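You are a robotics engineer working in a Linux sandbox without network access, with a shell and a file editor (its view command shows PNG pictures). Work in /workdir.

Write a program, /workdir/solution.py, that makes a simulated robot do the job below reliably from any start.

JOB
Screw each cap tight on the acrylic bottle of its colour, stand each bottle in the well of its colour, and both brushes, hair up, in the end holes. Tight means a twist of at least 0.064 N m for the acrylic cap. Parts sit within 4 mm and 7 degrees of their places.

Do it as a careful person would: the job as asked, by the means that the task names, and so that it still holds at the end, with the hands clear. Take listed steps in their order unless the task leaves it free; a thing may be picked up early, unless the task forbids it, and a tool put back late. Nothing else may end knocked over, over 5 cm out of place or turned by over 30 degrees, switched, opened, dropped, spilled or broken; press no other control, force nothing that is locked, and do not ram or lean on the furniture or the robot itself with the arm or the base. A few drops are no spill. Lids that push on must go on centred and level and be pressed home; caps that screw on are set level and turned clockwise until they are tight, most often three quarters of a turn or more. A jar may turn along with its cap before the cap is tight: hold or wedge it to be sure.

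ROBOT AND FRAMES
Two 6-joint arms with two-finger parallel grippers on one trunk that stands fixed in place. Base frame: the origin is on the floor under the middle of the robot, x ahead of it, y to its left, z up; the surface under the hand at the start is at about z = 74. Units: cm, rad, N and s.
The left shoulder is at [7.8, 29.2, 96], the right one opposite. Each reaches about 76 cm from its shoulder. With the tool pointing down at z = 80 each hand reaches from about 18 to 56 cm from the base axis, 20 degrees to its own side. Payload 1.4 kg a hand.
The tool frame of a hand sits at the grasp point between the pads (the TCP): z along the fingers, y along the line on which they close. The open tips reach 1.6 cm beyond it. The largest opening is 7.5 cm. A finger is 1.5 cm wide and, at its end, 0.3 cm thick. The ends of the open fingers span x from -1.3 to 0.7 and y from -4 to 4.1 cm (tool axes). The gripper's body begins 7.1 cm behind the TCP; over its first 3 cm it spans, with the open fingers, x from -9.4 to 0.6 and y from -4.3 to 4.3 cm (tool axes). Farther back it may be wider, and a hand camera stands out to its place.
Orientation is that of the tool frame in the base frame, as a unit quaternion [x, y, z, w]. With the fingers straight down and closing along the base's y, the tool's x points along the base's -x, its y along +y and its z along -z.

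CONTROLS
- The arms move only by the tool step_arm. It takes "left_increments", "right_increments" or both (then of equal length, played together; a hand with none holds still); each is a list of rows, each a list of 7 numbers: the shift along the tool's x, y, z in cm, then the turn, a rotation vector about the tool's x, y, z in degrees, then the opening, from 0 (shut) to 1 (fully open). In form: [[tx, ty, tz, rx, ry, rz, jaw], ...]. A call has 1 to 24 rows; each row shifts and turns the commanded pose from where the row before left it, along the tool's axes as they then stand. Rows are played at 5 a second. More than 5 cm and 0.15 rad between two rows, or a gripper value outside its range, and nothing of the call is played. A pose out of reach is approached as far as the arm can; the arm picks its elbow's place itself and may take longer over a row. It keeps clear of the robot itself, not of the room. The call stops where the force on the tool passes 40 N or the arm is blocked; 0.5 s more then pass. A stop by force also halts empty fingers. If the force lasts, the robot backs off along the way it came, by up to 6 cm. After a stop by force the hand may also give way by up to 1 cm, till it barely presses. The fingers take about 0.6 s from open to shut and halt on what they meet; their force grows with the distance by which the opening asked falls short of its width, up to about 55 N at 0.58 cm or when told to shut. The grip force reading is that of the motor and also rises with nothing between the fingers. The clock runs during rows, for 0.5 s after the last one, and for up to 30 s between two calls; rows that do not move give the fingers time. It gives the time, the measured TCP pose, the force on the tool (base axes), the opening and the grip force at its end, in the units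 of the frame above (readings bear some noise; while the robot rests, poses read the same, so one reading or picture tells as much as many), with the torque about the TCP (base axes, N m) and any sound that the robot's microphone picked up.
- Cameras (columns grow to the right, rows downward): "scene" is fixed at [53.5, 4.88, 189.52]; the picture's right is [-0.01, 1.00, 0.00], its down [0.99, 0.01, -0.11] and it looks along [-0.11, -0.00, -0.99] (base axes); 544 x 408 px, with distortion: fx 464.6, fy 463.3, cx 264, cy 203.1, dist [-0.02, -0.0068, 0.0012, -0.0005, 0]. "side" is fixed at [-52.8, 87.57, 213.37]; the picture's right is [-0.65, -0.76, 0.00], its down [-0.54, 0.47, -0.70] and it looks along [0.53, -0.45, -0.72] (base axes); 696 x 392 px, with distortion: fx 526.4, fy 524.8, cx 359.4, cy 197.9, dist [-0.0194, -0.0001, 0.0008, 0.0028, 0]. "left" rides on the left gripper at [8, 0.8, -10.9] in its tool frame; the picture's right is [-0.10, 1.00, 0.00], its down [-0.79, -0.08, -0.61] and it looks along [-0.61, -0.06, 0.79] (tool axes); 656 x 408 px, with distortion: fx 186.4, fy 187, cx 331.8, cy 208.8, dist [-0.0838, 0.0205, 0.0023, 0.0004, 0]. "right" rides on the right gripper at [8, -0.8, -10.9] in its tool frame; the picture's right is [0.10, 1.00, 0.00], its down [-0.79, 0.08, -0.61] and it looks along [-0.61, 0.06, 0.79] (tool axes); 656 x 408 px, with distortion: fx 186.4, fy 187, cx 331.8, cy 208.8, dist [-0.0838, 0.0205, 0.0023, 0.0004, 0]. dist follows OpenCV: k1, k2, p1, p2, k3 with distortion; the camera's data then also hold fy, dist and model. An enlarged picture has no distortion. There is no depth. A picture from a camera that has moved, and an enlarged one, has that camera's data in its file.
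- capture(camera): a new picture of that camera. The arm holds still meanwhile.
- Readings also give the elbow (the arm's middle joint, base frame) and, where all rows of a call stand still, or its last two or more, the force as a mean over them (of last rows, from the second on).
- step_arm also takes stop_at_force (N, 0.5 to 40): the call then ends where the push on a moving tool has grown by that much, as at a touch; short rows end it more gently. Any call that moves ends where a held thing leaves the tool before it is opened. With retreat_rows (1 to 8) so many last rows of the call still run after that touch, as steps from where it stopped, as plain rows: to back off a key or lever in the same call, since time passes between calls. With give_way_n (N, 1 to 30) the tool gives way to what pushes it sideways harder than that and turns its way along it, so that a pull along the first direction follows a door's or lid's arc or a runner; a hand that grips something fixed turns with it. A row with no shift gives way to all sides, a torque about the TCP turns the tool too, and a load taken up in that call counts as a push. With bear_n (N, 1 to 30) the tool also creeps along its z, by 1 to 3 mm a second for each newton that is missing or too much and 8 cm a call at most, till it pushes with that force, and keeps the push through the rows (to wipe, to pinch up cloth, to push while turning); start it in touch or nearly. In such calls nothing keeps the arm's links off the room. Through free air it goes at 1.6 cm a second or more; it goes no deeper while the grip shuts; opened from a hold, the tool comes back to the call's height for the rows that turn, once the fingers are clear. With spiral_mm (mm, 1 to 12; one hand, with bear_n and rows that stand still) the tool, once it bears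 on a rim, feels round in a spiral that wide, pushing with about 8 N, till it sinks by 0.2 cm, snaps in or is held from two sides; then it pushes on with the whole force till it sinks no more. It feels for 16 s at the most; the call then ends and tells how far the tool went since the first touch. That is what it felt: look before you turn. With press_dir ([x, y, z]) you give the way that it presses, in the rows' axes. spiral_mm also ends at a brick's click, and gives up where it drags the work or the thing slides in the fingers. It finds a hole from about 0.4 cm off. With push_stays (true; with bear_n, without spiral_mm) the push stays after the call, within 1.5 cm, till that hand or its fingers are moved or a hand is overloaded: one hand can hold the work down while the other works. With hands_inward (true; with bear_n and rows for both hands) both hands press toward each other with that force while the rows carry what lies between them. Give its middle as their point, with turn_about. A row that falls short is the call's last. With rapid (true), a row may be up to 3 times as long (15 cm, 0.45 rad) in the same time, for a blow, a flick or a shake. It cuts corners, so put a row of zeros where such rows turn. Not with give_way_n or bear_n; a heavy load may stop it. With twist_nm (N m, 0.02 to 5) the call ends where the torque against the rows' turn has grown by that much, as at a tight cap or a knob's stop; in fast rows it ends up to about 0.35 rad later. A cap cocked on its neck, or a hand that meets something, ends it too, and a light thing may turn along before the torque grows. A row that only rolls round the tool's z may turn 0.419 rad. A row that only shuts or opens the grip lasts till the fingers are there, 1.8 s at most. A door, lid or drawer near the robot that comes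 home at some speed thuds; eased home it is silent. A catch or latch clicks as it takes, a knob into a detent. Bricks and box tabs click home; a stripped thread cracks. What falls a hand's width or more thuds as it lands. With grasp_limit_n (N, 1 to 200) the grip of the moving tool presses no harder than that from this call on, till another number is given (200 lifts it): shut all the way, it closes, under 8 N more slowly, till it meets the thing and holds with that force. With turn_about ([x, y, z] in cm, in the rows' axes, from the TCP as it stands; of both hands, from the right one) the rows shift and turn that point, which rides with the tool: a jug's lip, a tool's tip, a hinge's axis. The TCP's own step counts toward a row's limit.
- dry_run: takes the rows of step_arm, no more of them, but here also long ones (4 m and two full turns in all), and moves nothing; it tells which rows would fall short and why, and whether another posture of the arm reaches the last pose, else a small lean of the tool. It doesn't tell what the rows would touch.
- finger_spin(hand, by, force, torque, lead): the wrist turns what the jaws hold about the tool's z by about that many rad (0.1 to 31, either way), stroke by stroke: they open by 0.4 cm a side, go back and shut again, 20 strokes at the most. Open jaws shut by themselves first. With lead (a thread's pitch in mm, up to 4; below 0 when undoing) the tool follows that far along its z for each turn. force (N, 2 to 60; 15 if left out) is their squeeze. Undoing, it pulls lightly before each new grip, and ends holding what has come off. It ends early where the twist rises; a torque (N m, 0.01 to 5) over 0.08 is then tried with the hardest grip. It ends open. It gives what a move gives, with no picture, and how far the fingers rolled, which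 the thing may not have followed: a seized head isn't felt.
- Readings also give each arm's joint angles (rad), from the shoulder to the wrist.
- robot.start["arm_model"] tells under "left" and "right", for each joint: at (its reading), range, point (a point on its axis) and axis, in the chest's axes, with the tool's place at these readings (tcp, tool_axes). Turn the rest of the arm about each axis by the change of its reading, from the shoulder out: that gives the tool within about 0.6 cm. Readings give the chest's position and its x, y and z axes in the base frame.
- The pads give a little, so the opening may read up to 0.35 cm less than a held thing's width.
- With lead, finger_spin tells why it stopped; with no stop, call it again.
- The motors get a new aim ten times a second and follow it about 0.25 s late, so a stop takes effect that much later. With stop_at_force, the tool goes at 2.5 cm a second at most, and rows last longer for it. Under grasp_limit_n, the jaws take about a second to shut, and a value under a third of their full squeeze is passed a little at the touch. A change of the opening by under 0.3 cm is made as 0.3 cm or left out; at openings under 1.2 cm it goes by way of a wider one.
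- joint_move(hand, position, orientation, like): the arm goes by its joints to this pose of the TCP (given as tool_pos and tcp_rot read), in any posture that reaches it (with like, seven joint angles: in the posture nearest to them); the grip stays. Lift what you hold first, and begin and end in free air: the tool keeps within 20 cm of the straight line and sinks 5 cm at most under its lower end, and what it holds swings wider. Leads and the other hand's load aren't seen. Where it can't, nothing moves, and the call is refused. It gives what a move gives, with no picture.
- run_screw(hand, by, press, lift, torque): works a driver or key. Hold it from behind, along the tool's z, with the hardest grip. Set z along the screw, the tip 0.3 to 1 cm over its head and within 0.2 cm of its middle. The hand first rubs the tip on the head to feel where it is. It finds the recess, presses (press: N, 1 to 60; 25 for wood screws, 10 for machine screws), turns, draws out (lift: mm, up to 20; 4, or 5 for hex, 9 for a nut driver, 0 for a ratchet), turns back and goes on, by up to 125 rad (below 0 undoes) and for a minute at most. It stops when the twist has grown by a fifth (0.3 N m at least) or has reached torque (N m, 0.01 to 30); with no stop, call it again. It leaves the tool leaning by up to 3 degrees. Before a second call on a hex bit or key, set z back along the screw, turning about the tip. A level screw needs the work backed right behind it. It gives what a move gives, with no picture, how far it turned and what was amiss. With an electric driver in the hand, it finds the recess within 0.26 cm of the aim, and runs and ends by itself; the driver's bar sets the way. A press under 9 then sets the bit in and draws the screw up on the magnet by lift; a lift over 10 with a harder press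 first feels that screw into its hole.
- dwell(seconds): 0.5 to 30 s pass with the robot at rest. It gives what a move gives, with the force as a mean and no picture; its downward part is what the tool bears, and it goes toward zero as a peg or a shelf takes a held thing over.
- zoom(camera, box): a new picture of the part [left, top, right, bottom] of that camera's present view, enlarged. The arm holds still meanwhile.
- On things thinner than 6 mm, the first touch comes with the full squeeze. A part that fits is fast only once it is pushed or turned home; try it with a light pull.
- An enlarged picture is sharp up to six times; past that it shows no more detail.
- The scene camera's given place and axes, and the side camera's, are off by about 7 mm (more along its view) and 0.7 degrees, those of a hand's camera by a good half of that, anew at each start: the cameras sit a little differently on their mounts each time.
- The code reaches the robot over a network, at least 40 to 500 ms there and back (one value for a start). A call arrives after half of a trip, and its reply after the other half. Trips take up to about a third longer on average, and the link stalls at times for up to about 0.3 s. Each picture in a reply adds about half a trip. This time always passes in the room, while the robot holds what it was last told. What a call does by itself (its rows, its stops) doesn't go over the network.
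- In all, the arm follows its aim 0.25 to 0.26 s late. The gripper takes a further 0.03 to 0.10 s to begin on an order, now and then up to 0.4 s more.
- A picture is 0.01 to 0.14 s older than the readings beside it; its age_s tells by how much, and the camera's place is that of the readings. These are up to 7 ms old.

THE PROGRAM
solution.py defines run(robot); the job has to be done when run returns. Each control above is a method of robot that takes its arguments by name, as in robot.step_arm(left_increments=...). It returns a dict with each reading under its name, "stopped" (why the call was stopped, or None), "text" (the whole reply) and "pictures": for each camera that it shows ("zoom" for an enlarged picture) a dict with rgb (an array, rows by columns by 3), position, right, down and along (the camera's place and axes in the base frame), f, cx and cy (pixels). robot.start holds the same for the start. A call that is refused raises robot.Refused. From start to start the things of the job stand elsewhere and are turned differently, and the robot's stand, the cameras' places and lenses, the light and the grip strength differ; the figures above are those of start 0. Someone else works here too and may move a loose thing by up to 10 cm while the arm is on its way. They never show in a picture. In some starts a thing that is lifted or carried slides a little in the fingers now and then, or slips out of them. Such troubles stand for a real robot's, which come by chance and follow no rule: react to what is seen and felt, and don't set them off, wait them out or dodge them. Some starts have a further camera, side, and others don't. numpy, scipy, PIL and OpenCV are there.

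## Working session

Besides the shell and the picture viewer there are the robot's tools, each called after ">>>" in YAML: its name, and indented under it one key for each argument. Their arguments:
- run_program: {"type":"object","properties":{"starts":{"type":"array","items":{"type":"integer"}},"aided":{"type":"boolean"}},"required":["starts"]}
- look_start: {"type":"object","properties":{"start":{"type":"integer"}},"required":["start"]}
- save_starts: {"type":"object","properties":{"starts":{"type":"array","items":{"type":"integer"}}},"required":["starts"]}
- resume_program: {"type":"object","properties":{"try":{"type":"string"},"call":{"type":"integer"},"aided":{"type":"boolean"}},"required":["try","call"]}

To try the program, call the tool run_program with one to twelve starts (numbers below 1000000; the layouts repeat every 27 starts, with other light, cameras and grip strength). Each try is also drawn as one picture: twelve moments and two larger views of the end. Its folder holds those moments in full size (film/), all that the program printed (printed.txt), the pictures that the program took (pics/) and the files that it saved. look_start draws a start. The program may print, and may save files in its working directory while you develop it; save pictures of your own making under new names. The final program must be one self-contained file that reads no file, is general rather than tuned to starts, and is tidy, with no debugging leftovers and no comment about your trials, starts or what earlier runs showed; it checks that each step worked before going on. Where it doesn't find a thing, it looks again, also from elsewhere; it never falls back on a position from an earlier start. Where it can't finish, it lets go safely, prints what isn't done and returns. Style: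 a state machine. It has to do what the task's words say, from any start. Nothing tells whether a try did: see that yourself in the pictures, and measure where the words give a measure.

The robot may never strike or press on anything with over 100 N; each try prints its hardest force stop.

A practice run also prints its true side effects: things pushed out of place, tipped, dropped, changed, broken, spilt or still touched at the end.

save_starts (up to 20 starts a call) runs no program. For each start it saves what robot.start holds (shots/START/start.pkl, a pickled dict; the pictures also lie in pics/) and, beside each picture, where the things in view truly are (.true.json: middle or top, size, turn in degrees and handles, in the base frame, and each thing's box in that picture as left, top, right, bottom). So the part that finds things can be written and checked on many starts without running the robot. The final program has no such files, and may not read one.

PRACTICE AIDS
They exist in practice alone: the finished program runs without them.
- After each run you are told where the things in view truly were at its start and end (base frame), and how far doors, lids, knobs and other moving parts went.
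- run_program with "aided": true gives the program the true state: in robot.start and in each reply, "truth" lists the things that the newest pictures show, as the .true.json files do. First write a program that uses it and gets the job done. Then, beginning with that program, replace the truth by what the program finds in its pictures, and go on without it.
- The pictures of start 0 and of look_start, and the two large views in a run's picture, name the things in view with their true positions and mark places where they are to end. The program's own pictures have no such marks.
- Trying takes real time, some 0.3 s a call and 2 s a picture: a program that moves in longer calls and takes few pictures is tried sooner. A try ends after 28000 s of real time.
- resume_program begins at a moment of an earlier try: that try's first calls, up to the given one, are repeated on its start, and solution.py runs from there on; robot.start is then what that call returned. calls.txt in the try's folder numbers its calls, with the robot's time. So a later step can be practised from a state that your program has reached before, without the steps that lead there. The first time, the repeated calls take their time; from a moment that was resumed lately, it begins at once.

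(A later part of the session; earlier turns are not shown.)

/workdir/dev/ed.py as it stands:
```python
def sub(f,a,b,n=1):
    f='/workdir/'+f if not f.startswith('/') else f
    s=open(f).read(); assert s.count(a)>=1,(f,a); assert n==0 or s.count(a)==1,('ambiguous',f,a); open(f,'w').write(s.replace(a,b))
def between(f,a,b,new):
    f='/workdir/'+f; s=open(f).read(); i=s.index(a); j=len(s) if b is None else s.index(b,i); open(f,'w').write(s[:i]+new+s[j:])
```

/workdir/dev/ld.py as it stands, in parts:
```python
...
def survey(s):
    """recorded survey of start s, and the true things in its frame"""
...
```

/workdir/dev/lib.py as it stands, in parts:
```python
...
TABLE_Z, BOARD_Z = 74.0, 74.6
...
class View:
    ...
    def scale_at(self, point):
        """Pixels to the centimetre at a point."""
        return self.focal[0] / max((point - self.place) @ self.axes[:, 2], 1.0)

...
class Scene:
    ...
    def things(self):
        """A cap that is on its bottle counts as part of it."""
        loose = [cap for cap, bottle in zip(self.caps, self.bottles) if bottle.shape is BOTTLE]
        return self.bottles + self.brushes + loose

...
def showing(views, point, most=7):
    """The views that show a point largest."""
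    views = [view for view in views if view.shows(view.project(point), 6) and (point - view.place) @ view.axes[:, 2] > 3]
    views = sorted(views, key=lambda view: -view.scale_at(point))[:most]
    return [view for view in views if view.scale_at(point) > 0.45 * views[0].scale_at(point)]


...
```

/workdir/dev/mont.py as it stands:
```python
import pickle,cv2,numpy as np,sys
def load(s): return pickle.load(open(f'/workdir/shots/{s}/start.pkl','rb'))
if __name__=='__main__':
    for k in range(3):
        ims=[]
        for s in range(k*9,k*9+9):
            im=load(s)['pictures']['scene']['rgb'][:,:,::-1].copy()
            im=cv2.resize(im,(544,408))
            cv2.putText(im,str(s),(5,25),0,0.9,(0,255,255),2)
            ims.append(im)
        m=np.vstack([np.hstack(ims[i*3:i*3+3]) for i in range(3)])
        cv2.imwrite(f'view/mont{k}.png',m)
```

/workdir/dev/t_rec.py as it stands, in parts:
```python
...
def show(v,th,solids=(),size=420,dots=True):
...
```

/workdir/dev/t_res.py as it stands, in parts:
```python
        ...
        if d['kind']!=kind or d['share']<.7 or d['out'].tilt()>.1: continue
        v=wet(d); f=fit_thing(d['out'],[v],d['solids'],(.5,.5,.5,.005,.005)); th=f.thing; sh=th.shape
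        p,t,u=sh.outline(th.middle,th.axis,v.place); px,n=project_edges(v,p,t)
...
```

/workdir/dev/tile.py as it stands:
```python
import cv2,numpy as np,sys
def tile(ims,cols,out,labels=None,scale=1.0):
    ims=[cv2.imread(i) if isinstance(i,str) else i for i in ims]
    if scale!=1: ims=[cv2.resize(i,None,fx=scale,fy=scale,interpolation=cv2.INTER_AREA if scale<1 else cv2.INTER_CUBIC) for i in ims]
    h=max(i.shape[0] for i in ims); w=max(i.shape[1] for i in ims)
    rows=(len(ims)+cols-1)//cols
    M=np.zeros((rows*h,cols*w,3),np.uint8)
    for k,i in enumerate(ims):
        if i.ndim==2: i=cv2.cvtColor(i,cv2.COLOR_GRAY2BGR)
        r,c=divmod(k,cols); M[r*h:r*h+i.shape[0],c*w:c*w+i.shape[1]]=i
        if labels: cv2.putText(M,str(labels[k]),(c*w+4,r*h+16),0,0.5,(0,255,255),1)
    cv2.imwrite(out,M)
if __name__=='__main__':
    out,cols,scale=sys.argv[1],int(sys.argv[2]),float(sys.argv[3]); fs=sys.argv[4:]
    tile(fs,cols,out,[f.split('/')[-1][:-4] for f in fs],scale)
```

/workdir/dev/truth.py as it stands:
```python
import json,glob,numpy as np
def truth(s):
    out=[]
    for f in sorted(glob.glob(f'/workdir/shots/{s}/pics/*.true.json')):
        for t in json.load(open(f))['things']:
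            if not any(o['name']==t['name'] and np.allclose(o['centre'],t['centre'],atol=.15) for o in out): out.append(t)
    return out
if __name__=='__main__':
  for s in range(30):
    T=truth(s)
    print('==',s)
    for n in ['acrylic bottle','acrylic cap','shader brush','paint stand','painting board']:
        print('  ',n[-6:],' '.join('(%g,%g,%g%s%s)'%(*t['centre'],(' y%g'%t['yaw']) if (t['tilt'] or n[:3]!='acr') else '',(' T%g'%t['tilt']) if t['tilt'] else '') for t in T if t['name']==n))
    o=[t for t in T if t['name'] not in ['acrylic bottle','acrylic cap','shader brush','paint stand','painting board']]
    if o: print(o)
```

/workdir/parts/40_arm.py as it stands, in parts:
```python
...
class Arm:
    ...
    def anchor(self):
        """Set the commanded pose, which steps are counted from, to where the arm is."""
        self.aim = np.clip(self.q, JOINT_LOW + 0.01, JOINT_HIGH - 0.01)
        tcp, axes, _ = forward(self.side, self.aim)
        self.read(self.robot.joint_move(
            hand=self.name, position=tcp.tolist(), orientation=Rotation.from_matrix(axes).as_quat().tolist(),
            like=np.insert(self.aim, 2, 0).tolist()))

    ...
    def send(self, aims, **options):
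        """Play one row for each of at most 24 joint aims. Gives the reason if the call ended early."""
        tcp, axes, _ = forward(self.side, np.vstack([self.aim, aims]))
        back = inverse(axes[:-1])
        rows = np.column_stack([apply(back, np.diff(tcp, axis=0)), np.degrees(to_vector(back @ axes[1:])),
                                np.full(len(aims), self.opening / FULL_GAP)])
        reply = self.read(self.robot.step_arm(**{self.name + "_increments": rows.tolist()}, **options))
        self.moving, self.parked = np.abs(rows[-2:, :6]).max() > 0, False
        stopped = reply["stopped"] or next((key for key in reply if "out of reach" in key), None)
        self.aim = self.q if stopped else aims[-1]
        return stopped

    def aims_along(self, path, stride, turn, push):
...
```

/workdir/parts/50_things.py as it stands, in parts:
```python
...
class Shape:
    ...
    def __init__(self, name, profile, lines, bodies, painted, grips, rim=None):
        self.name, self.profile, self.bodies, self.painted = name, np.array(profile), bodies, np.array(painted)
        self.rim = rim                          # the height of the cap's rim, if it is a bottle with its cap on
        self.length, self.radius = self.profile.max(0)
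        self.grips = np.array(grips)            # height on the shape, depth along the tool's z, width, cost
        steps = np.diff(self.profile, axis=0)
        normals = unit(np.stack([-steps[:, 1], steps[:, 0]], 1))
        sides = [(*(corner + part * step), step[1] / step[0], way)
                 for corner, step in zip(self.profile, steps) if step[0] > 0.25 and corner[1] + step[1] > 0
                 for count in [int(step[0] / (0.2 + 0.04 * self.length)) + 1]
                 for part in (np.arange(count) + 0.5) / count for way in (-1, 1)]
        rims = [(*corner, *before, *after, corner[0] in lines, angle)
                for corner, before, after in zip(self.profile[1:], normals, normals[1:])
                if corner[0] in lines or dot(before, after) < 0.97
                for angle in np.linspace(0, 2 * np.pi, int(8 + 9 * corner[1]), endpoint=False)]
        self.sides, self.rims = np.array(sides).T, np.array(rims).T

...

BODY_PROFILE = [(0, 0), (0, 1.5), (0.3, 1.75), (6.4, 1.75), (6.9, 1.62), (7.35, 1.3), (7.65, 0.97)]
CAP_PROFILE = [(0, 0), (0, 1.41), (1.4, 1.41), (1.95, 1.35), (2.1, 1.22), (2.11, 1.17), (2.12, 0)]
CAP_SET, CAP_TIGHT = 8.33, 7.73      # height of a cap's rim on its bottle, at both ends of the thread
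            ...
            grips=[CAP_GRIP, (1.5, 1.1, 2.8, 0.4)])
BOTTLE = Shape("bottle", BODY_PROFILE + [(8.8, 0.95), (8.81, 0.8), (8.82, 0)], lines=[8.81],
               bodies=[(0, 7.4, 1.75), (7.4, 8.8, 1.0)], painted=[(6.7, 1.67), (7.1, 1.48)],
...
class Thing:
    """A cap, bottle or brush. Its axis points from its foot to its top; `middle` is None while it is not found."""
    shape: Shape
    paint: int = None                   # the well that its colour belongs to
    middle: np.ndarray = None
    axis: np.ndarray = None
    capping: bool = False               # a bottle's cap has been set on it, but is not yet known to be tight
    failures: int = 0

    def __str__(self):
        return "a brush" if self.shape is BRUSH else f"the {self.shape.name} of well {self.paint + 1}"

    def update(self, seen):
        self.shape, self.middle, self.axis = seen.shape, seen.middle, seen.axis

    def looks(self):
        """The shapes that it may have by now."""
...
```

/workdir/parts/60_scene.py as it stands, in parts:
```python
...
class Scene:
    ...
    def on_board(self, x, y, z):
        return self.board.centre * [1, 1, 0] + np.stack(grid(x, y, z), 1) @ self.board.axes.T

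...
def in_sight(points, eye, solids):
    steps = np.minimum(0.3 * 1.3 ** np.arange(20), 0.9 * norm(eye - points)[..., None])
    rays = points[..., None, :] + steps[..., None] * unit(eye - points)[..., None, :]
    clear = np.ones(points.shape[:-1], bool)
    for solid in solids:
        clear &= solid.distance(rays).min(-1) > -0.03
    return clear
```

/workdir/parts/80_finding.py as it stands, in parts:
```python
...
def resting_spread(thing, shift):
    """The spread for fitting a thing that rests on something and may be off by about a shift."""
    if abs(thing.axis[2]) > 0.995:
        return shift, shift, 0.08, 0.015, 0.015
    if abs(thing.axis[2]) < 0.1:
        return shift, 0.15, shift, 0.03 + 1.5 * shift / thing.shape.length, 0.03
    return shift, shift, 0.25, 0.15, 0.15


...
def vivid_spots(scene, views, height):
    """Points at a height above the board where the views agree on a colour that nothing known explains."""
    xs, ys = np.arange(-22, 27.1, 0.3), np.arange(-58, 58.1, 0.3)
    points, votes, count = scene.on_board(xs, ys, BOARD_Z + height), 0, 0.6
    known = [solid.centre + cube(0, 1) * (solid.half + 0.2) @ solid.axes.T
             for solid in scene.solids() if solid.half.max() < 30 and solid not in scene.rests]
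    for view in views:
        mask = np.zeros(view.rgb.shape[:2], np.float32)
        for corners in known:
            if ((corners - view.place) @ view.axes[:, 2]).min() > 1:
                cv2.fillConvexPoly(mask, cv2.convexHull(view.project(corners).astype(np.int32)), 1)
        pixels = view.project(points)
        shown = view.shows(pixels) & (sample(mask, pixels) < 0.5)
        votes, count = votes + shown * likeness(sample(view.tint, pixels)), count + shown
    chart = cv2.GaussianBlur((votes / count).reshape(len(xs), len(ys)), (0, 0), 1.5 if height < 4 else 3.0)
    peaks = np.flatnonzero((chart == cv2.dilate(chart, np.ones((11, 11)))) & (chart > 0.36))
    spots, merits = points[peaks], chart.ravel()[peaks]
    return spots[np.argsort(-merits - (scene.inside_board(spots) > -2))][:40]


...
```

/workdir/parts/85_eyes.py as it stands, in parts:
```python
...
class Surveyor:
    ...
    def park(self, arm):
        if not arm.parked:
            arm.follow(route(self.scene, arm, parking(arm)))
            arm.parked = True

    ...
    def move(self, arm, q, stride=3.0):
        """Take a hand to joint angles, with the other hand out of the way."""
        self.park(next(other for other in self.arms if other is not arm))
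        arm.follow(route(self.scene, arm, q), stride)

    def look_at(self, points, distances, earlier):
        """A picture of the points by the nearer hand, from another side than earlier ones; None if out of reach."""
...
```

```bash
cd /workdir && cp -r parts /tmp/parts_020 && python3 - <<'E'
import sys; sys.path.insert(0,'dev')
from ed import *
# ---- arm
f='parts/40_arm.py'
sub(f,'''        stopped = reply["stopped"] or next((key for key in reply if "out of reach" in key), None)
        self.aim = self.q if stopped else aims[-1]
        return stopped
''','''        self.aim = self.q if reply["stopped"] else aims[-1]
        fell_short = next((key for key in reply if "out of reach" in key), None)
        if fell_short:
            self.anchor()
        return reply["stopped"] or fell_short
''')
# ---- things
f='parts/50_things.py'
sub(f,'int(8 + 9 * corner[1])','int(10 + 14 * corner[1])')
sub(f,'(6.4, 1.75), (6.9, 1.62), (7.35, 1.3), (7.65, 0.97)]','(6.4, 1.75), (6.95, 1.63), (7.4, 1.32), (7.68, 0.97)]')
sub(f,'(2.1, 1.22), (2.11, 1.17), (2.12, 0)]','(2.1, 1.21), (2.11, 1.16), (2.12, 0)]')
sub(f,'(8.81, 0.8), (8.82, 0)]','(8.81, 0.81), (8.82, 0)]')
sub(f,'''    failures: int = 0
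''','''    turned: float = 0.0                 # rad by which that cap has been turned since
    failures: int = 0
''')
# ---- scene
f='parts/60_scene.py'
sub(f,'0.3 * 1.3 ** np.arange(20)','0.3 * 1.18 ** np.arange(30)')
# ---- finding
f='parts/80_finding.py'
sub(f,'return shift, shift, 0.08, 0.015, 0.015','return shift, shift, 0.08, 0.008, 0.008')
sub(f,'''    points, votes, count = scene.on_board(xs, ys, BOARD_Z + height), 0, 0.6
''','''    points = scene.on_board(xs, ys, BOARD_Z + height)
    votes, count = np.zeros(len(points)), 0.6
''')
# ---- eyes
f='parts/85_eyes.py'
sub(f,'''        self.park(next(other for other in self.arms if other is not arm))
        arm.follow''','''        self.park(next(other for other in self.arms if other is not arm))
        if arm.parked:
            arm.anchor()                # a stop of the other arm resets this one's commanded pose, too
        arm.follow''')
E
dev/build.sh; sed -i 's/th=f.thing; sh=th.shape/th=f.thing; sh=th.shape/' dev/t_res.py; python3 dev/t_bias.py | cut -c1-120 | grep cap; python3 dev/t_res.py bottleR 2>&1 | grep -v Warn | tail -22; cat dev/t_find.py
```

```text
('capH', 1) 8 mean [ 0.18 -0.07  0.   14.03  0.87 38.75 24.58] sd [0.23 0.05 0.08]
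('capH', 2) 14 mean [ 0.11 -0.01  0.04 14.25  0.94 40.86 56.68] sd [0.12 0.08 0.13]
('capH', 5) 6 mean [ 0.08  0.04  0.11 14.33  0.88 37.17 57.38] sd [0.1  0.19 0.19]
('capH', 9) 5 mean [ 0.17 -0.    0.11 14.17  0.91 42.   36.14] sd [0.08 0.09 0.04]
('capH', 13) 3 mean [ 0.09  0.09  0.17 14.15  0.87 39.33 50.73] sd [0.11 0.02 0.1 ]
('capH', 26) 4 mean [ 0.02  0.12  0.03 15.61  0.85 39.25 45.46] sd [0.12 0.1  0.1 ]
('capR', 1) 6 mean [-0.02 -0.08  0.06 17.14  0.88 53.   16.36] sd [0.09 0.07 0.04]
('capR', 2) 6 mean [-0.06 -0.04  0.14 17.32  0.83 54.5  46.18] sd [0.07 0.08 0.18]
('capR', 5) 5 mean [ 0.04  0.16  0.3  17.18  0.82 54.   52.54] sd [0.06 0.13 0.14]
('capR', 9) 3 mean [-0.06 -0.07  0.06 17.13  0.85 56.33 29.96] sd [0.08 0.08 0.1 ]
('capR', 13) 1 mean [ 0.04 -0.12 -0.14 16.81  0.9  45.   66.66] sd [0. 0. 0.]
('capR', 26) 3 mean [ 0.02  0.09  0.03 18.43  0.83 56.33 38.74] sd [0.04 0.09 0.12]
   ('rim', np.float64(7.4), 'far') 33 found 1.00 mm: q25/50/75 [-0.07  0.27  0.48]
   ('rim', np.float64(7.68), 'far') 91 found 1.00 mm: q25/50/75 [-0.07  0.22  0.54]
   ('rim', np.float64(8.8), 'far') 351 found 1.00 mm: q25/50/75 [-0.34 -0.09  0.01]
   ('rim', np.float64(8.81), 'far') 317 found 1.00 mm: q25/50/75 [-0.01  0.09  0.42]
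   ('rim', np.float64(8.81), 'near') 279 found 0.95 mm: q25/50/75 [-0.01  0.06  0.16]
   ('side', 0.5, '') 54 found 1.00 mm: q25/50/75 [-0.18  0.02  0.16]
   ('side', 1.0, '') 54 found 1.00 mm: q25/50/75 [-0.09  0.03  0.11]
   ('side', 1.5, '') 54 found 1.00 mm: q25/50/75 [-0.13  0.05  0.14]
   ('side', 2.0, '') 54 found 1.00 mm: q25/50/75 [-0.04  0.07  0.18]
   ('side', 2.5, '') 54 found 1.00 mm: q25/50/75 [-0.02  0.08  0.16]
   ('side', 3.0, '') 54 found 1.00 mm: q25/50/75 [-0.01  0.04  0.13]
   ('side', 3.5, '') 54 found 1.00 mm: q25/50/75 [-0.04  0.04  0.2 ]
   ('side', 4.0, '') 54 found 1.00 mm: q25/50/75 [-0.24  0.02  0.08]
   ('side', 4.5, '') 54 found 1.00 mm: q25/50/75 [0.01 0.07 0.17]
   ('side', 5.0, '') 54 found 1.00 mm: q25/50/75 [-0.35  0.    0.09]
   ('side', 5.5, '') 54 found 1.00 mm: q25/50/75 [-0.42 -0.12  0.1 ]
   ('side', 6.0, '') 54 found 1.00 mm: q25/50/75 [-0.34  0.01  0.12]
   ('side', 6.5, '') 54 found 1.00 mm: q25/50/75 [-0.13  0.06  0.2 ]
   ('side', 7.0, '') 38 found 0.97 mm: q25/50/75 [0.05 0.24 0.35]
   ('side', 7.5, '') 2 found 1.00 mm: q25/50/75 [0.21 0.22 0.23]
   ('side', 8.0, '') 116 found 0.99 mm: q25/50/75 [-0.11  0.13  0.33]
   ('side', 8.5, '') 56 found 1.00 mm: q25/50/75 [-0.24 -0.08  0.13]
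import sys,time; sys.path.insert(0,'/workdir/dev')
from ld import *
verbose='-v' in sys.argv
_bs=lib.best_sighting
def bs(scene,shapes,point,views,rng,o):
    r=_bs(scene,shapes,point,views,rng,o)
    if verbose: print('   cand',point,None if r is None else (r.thing.shape.name,r.thing.middle,r.thing.axis,'%.2f'%r.fit.share(),r.fit.count(),'%.2f'%r.painted,r.tint,paint_of(scene,r.tint)))
    return r
lib.best_sighting=bs
_fr=lib.fit_resting
def fr(thing,views,*a):
    r=_fr(thing,views,*a)
    if '-vv' in sys.argv: print('        ',thing.shape.name,thing.middle,thing.axis,'->',r.thing.middle,r.thing.axis,'%.2f %.2f m%.2f'%(r.fit.share(),r.painted,r.merit()),r.fit.matched,r.fit.shown,len(views))
    return r
lib.fit_resting=fr
for s in [int(a) for a in sys.argv[1:] if a[0]!='-'] or SURVEYS:
    D=survey(s); S=D['S']; T=D['true']; sc=Scene(S.arms); sc.stand=D['stand']; sc.lay_board(); t0=time.time()
    views=D['sweep']+D['cal'][0]+D['cal'][1]+([] if '-n' in sys.argv else D['over'])
    sc.hues=sc.stand.hues(D['cal'][0]+D['cal'][1])
    search(sc,views,np.random.default_rng(0),False)
    out=[]
    for a,b in zip(sc.bottles+sc.caps+sorted(sc.brushes,key=lambda b:1e9 if b.middle is None else sc.stand.local(b.middle)[0]),T.bottles+T.caps+T.brushes):
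        out.append('MISS(%s%s)'%(b.shape.name,b.paint) if a.middle is None else '%.2f/%d'%(norm(a.middle-b.middle),np.degrees(abs(a.tilt()-b.tilt()) if b.shape is CAP else angle_between(a.axis,b.axis))))
    print(s,' '.join(out),'t%.0f'%(time.time()-t0),np.degrees(np.arctan2(*sc.hues.T[::-1])).round())
```

```bash
cd /workdir && (python3 dev/t_find.py 0 2 4 6 8 > /tmp/f1.txt & python3 dev/t_find.py 11 16 24 26 28 > /tmp/f2.txt; wait); cat /tmp/f1.txt /tmp/f2.txt
```

```text
0 0.11/0 0.09/0 0.04/0 0.07/0 0.12/0 0.05/0 0.08/0 0.06/0 0.08/0 0.14/0 0.08/1 0.05/0 t8 [-176.  -91.   23.   71.  130.]
2 0.04/0 0.08/0 0.07/0 0.08/0 0.05/0 0.06/0 0.05/0 0.03/0 0.04/0 0.07/0 0.06/1 0.07/1 t8 [-175.  -92.   23.   74.  130.]
4 0.08/0 0.05/0 0.15/0 0.06/0 0.04/0 0.07/0 0.06/0 0.08/0 0.09/0 0.13/0 0.07/1 0.06/1 t9 [-174.  -92.   24.   72.  129.]
6 0.04/0 0.13/1 0.09/1 0.43/3 0.13/0 0.15/0 0.18/0 0.07/0 0.15/0 26.69/0 0.17/1 0.16/0 t16 [-175.  -92.   24.   71.  130.]
8 0.07/0 0.09/0 0.19/3 0.11/0 0.04/0 0.06/0 0.06/0 0.08/0 0.15/1 0.06/0 0.06/1 0.06/0 t9 [-174.  -91.   22.   70.  130.]
11 0.06/0 0.06/0 0.05/0 0.05/1 0.13/0 0.08/0 0.07/0 0.08/0 0.05/0 0.11/0 0.09/0 0.09/1 t8 [-175.  -91.   24.   72.  129.]
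16 0.08/0 0.08/0 0.05/0 0.05/0 0.05/0 0.10/0 0.08/0 0.08/1 0.08/0 0.08/0 0.06/0 0.06/0 t11 [-174.  -92.   23.   71.  130.]
24 0.03/0 0.04/0 0.07/0 0.12/0 0.12/0 0.06/0 0.10/1 0.15/0 0.07/0 0.08/0 0.07/0 0.04/0 t8 [-176.  -92.   27.   75.  129.]
26 0.09/0 0.04/0 0.27/0 0.02/0 0.15/0 0.13/0 0.21/0 0.09/0 0.12/0 0.15/5 0.06/1 0.04/1 t9 [-174.  -91.   23.   72.  129.]
28 0.06/0 0.20/0 0.05/0 0.07/0 0.06/0 0.03/0 0.08/0 0.07/0 0.06/0 0.08/0 0.07/0 0.05/0 t9 [-175.  -92.   23.   72.  130.]
```

```bash
cd /workdir && python3 dev/t_find.py 6 -v | cut -c1-200; python3 -c "
import sys; sys.path.insert(0,'dev')
from ld import *
D=survey(6)
for t in D['true'].things(): print(t,t.middle,t.axis)"
```

```text
   cand [47.63 15.05 81.8 ] ('bottle', array([47.73, 14.99, 78.99]), array([ 0., -0.,  1.]), '0.84', np.int64(504), '0.97', array([-0.7 , -0.15]), 0)
   cand [25.83 -6.06 81.8 ] ('bottle', array([25.98, -6.21, 78.89]), array([-0.01, -0.01,  1.  ]), '0.81', np.int64(479), '0.94', array([-0.33,  0.36]), 4)
   cand [ 30.37 -12.94  81.8 ] ('bottle', array([ 30.55, -13.32,  78.98]), array([-0.02,  0.01,  1.  ]), '0.81', np.int64(464), '0.98', array([1.21, 0.22]), 2)
   cand [31.34 33.57 81.8 ] ('bottle', array([31.43, 33.53, 79.09]), array([-0.03,  0.01,  1.  ]), '0.80', np.int64(396), '0.97', array([ 0.06, -1.47]), 1)
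   cand [18.72 38.3  81.8 ] None
   cand [21.75 32.32 81.8 ] None
   cand [ 21.69 -18.68  81.8 ] None
   cand [12.42 37.97 81.8 ] None
   cand [12.38 45.47 81.8 ] None
   cand [11.24 33.47 81.8 ] None
   cand [12.92 58.68 81.8 ] None
   cand [16.19 64.99 81.8 ] None
   cand [ 35.05 -50.72  81.8 ] None
   cand [28.54 54.25 81.8 ] None
   cand [ 10.1  -39.74  81.8 ] None
   cand [  9.97 -13.64  81.8 ] None
   cand [ 10.03 -26.84  81.8 ] None
   cand [ 10.02 -24.14  81.8 ] None
   cand [ 10.06 -31.94  81.8 ] None
   cand [11.31 18.77 81.8 ] None
   cand [ 19.15 -50.79  81.8 ] None
   cand [ 9.88  4.36 81.8 ] None
   cand [ 30.09 -18.04  76.4 ] ('cap', array([ 30.09, -18.03,  75.46]), array([-0.  ,  0.01,  1.  ]), '0.80', np.int64(313), '0.97', array([-0.03, -0.74]), 1)
   cand [ 23.51 -21.67  76.4 ] ('cap', array([ 23.46, -21.85,  75.62]), array([0.01, 0.  , 1.  ]), '0.89', np.int64(389), '0.98', array([-0.69, -0.05]), 0)
   cand [38.21 39.   76.4 ] ('cap', array([38.18, 38.9 , 75.63]), array([0., 0., 1.]), '0.83', np.int64(343), '0.98', array([0.56, 0.26]), 2)
   cand [24.61 -1.27 76.4 ] ('brush', array([24.64,  7.49, 76.14]), array([ 0., -1.,  0.]), '0.91', np.int64(203), '0.99', array([-0.8 ,  0.48]), 4)
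   cand [19.81 -1.29 76.4 ] ('brush', array([19.84,  7.44, 76.14]), array([ 0.  , -1.  ,  0.01]), '0.89', np.int64(179), '0.99', array([-0.79,  0.49]), 4)
   cand [19.61 39.21 76.4 ] None
   cand [16.25 -8.51 76.4 ] ('cap', array([16.27, -8.43, 75.53]), array([-0.  ,  0.01,  1.  ]), '0.90', np.int64(285), '0.97', array([0.25, 0.73]), 3)
   cand [ 15.11 -22.01  76.4 ] None
   cand [14.42 -3.72 76.4 ] None
   cand [ 14.78 -16.01  76.4 ] None
   cand [ 14.76 -12.41  76.4 ] None
   cand [14.22 37.68 76.4 ] None
   cand [14.65 11.58 76.4 ] None
   cand [31.03 36.56 76.4 ] None
   cand [14.69  3.48 76.4 ] None
   cand [ 14.55 -29.22  76.4 ] None
   cand [ 14.53 -26.82  76.4 ] None
   cand [30.36 50.96 76.4 ] ('bottle', array([30.48, 54.37, 75.31]), array([0.08, 0.99, 0.07]), '0.88', np.int64(219), '0.87', array([0.22, 0.46]), 3)
   cand [ 9.7  41.56 76.4 ] None
   cand [10.36 29.86 76.4 ] None
   cand [10.35 32.26 76.4 ] None
   cand [13.21 59.58 76.4 ] None
   cand [16.19 64.99 76.4 ] ('cap', array([16.6 , 65.75, 75.06]), array([ 0., -0.,  1.]), '0.67', np.int64(31), '0.86', array([-0.18,  0.37]), 4)
   cand [ 9.78 25.66 76.4 ] None
   cand [18.35 52.4  76.4 ] None
   cand [ 11.92 -43.93  76.4 ] None
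   cand [ 10.11 -42.14  76.4 ] None
   cand [ 16.07 -34.91  76.4 ] None
   cand [ 16.09 -38.51  76.4 ] None
   cand [12.39 44.87 76.4 ] None
   cand [ 13.38 -36.72  76.4 ] None
   cand [ 10.03 -25.94  76.4 ] None
   cand [ 19.75 -50.79  76.4 ] None
   cand [ 10.62 -23.54  76.4 ] None
6 0.04/0 0.13/1 0.09/1 0.43/3 0.13/0 0.15/0 0.18/0 0.07/0 0.15/0 26.69/0 0.17/1 0.16/0 t17 [-175.  -92.   24.   71.  130.]
the bottle of well 1 [47.73 14.95 79.  ] [0. 0. 1.]
the bottle of well 2 [31.34 33.57 79.  ] [0. 0. 1.]
the bottle of well 3 [ 30.47 -13.34  79.  ] [0. 0. 1.]
the bottle of well 4 [30.34 54.46 75.7 ] [0.08 1.   0.  ]
the bottle of well 5 [25.93 -6.16 79.  ] [0. 0. 1.]
a brush [19.87  7.51 76.3 ] [-0.01 -1.    0.  ]
a brush [24.67  7.53 76.3 ] [-0.01 -1.    0.  ]
the cap of well 1 [ 23.31 -21.87  75.6 ] [0. 0. 1.]
the cap of well 2 [ 29.99 -18.04  75.6 ] [0. 0. 1.]
the cap of well 3 [38.11 38.9  75.6 ] [0. 0. 1.]
the cap of well 4 [16.24 -8.31 75.6 ] [0. 0. 1.]
the cap of well 5 [19.31 39.21 75.6 ] [0. 0. 1.]
```

```bash
cd /workdir && python3 dev/t_find.py 6 -v -vv | grep -B8 "cand \[19.61" | cut -c1-220; cat > /tmp/t.py <<'E'
import sys; sys.path.insert(0,'/workdir/dev')
from t_rec import *
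D=survey(6); th=D['true'].caps[4]
views=showing(D['sweep']+D['cal'][0]+D['cal'][1]+D['over'],th.middle)
tile([show(v,th,[th]) for v in views],4,'view/a.png',['%.0f'%v.scale_at(th.middle) for v in views])
E
python3 /tmp/t.py
```

```text
         brush [24.64 10.64 76.13] [-0.  1. -0.] -> [24.59 10.62 76.05] [-0.01  1.   -0.02] 0.82 0.83 m1.30 [28 24 39 31 43] [35 29 50 37 50] 5
   cand [24.61 -1.27 76.4 ] ('brush', array([24.64,  7.49, 76.14]), array([ 0., -1.,  0.]), '0.91', np.int64(203), '0.99', array([-0.8 ,  0.48]), 4)
         brush [19.81  7.56 76.3 ] [-0. -1.  0.] -> [19.84  7.44 76.14] [ 0.   -1.    0.01] 0.89 0.99 m1.44 [39 22 23 34 26 35] [52 22 26 38 26 37] 7
         brush [19.81  7.46 76.3 ] [0. 1. 0.] -> [19.85  7.48 76.25] [-0.06  1.   -0.06] 0.59 0.52 m0.91 [27 17 12 29 13  8 33] [41 31 25 44 27 15 51] 7
         brush [19.84  7.39 76.14] [ 0.   -1.    0.01] -> [19.84  7.43 76.13] [ 0.   -1.    0.01] 0.87 0.99 m1.41 [20 24 39 34 35] [22 26 52 37 38] 5
         brush [19.83 11.59 76.1 ] [-0.    1.   -0.01] -> [19.92 11.61 75.93] [ 0.01  1.   -0.02] 0.72 0.89 m1.20 [28 34] [37 49] 3
   cand [19.81 -1.29 76.4 ] ('brush', array([19.84,  7.44, 76.14]), array([ 0.  , -1.  ,  0.01]), '0.89', np.int64(179), '0.99', array([-0.79,  0.49]), 4)
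         cap [19.61 39.21 75.66] [0. 0. 1.] -> [19.57 39.17 75.6 ] [ 0. -0.  1.] 0.58 0.86 m1.08 [40 35 64 22 24 22 52] [63 67 67 65 65 65 54] 7
   cand [19.61 39.21 76.4 ] None
```

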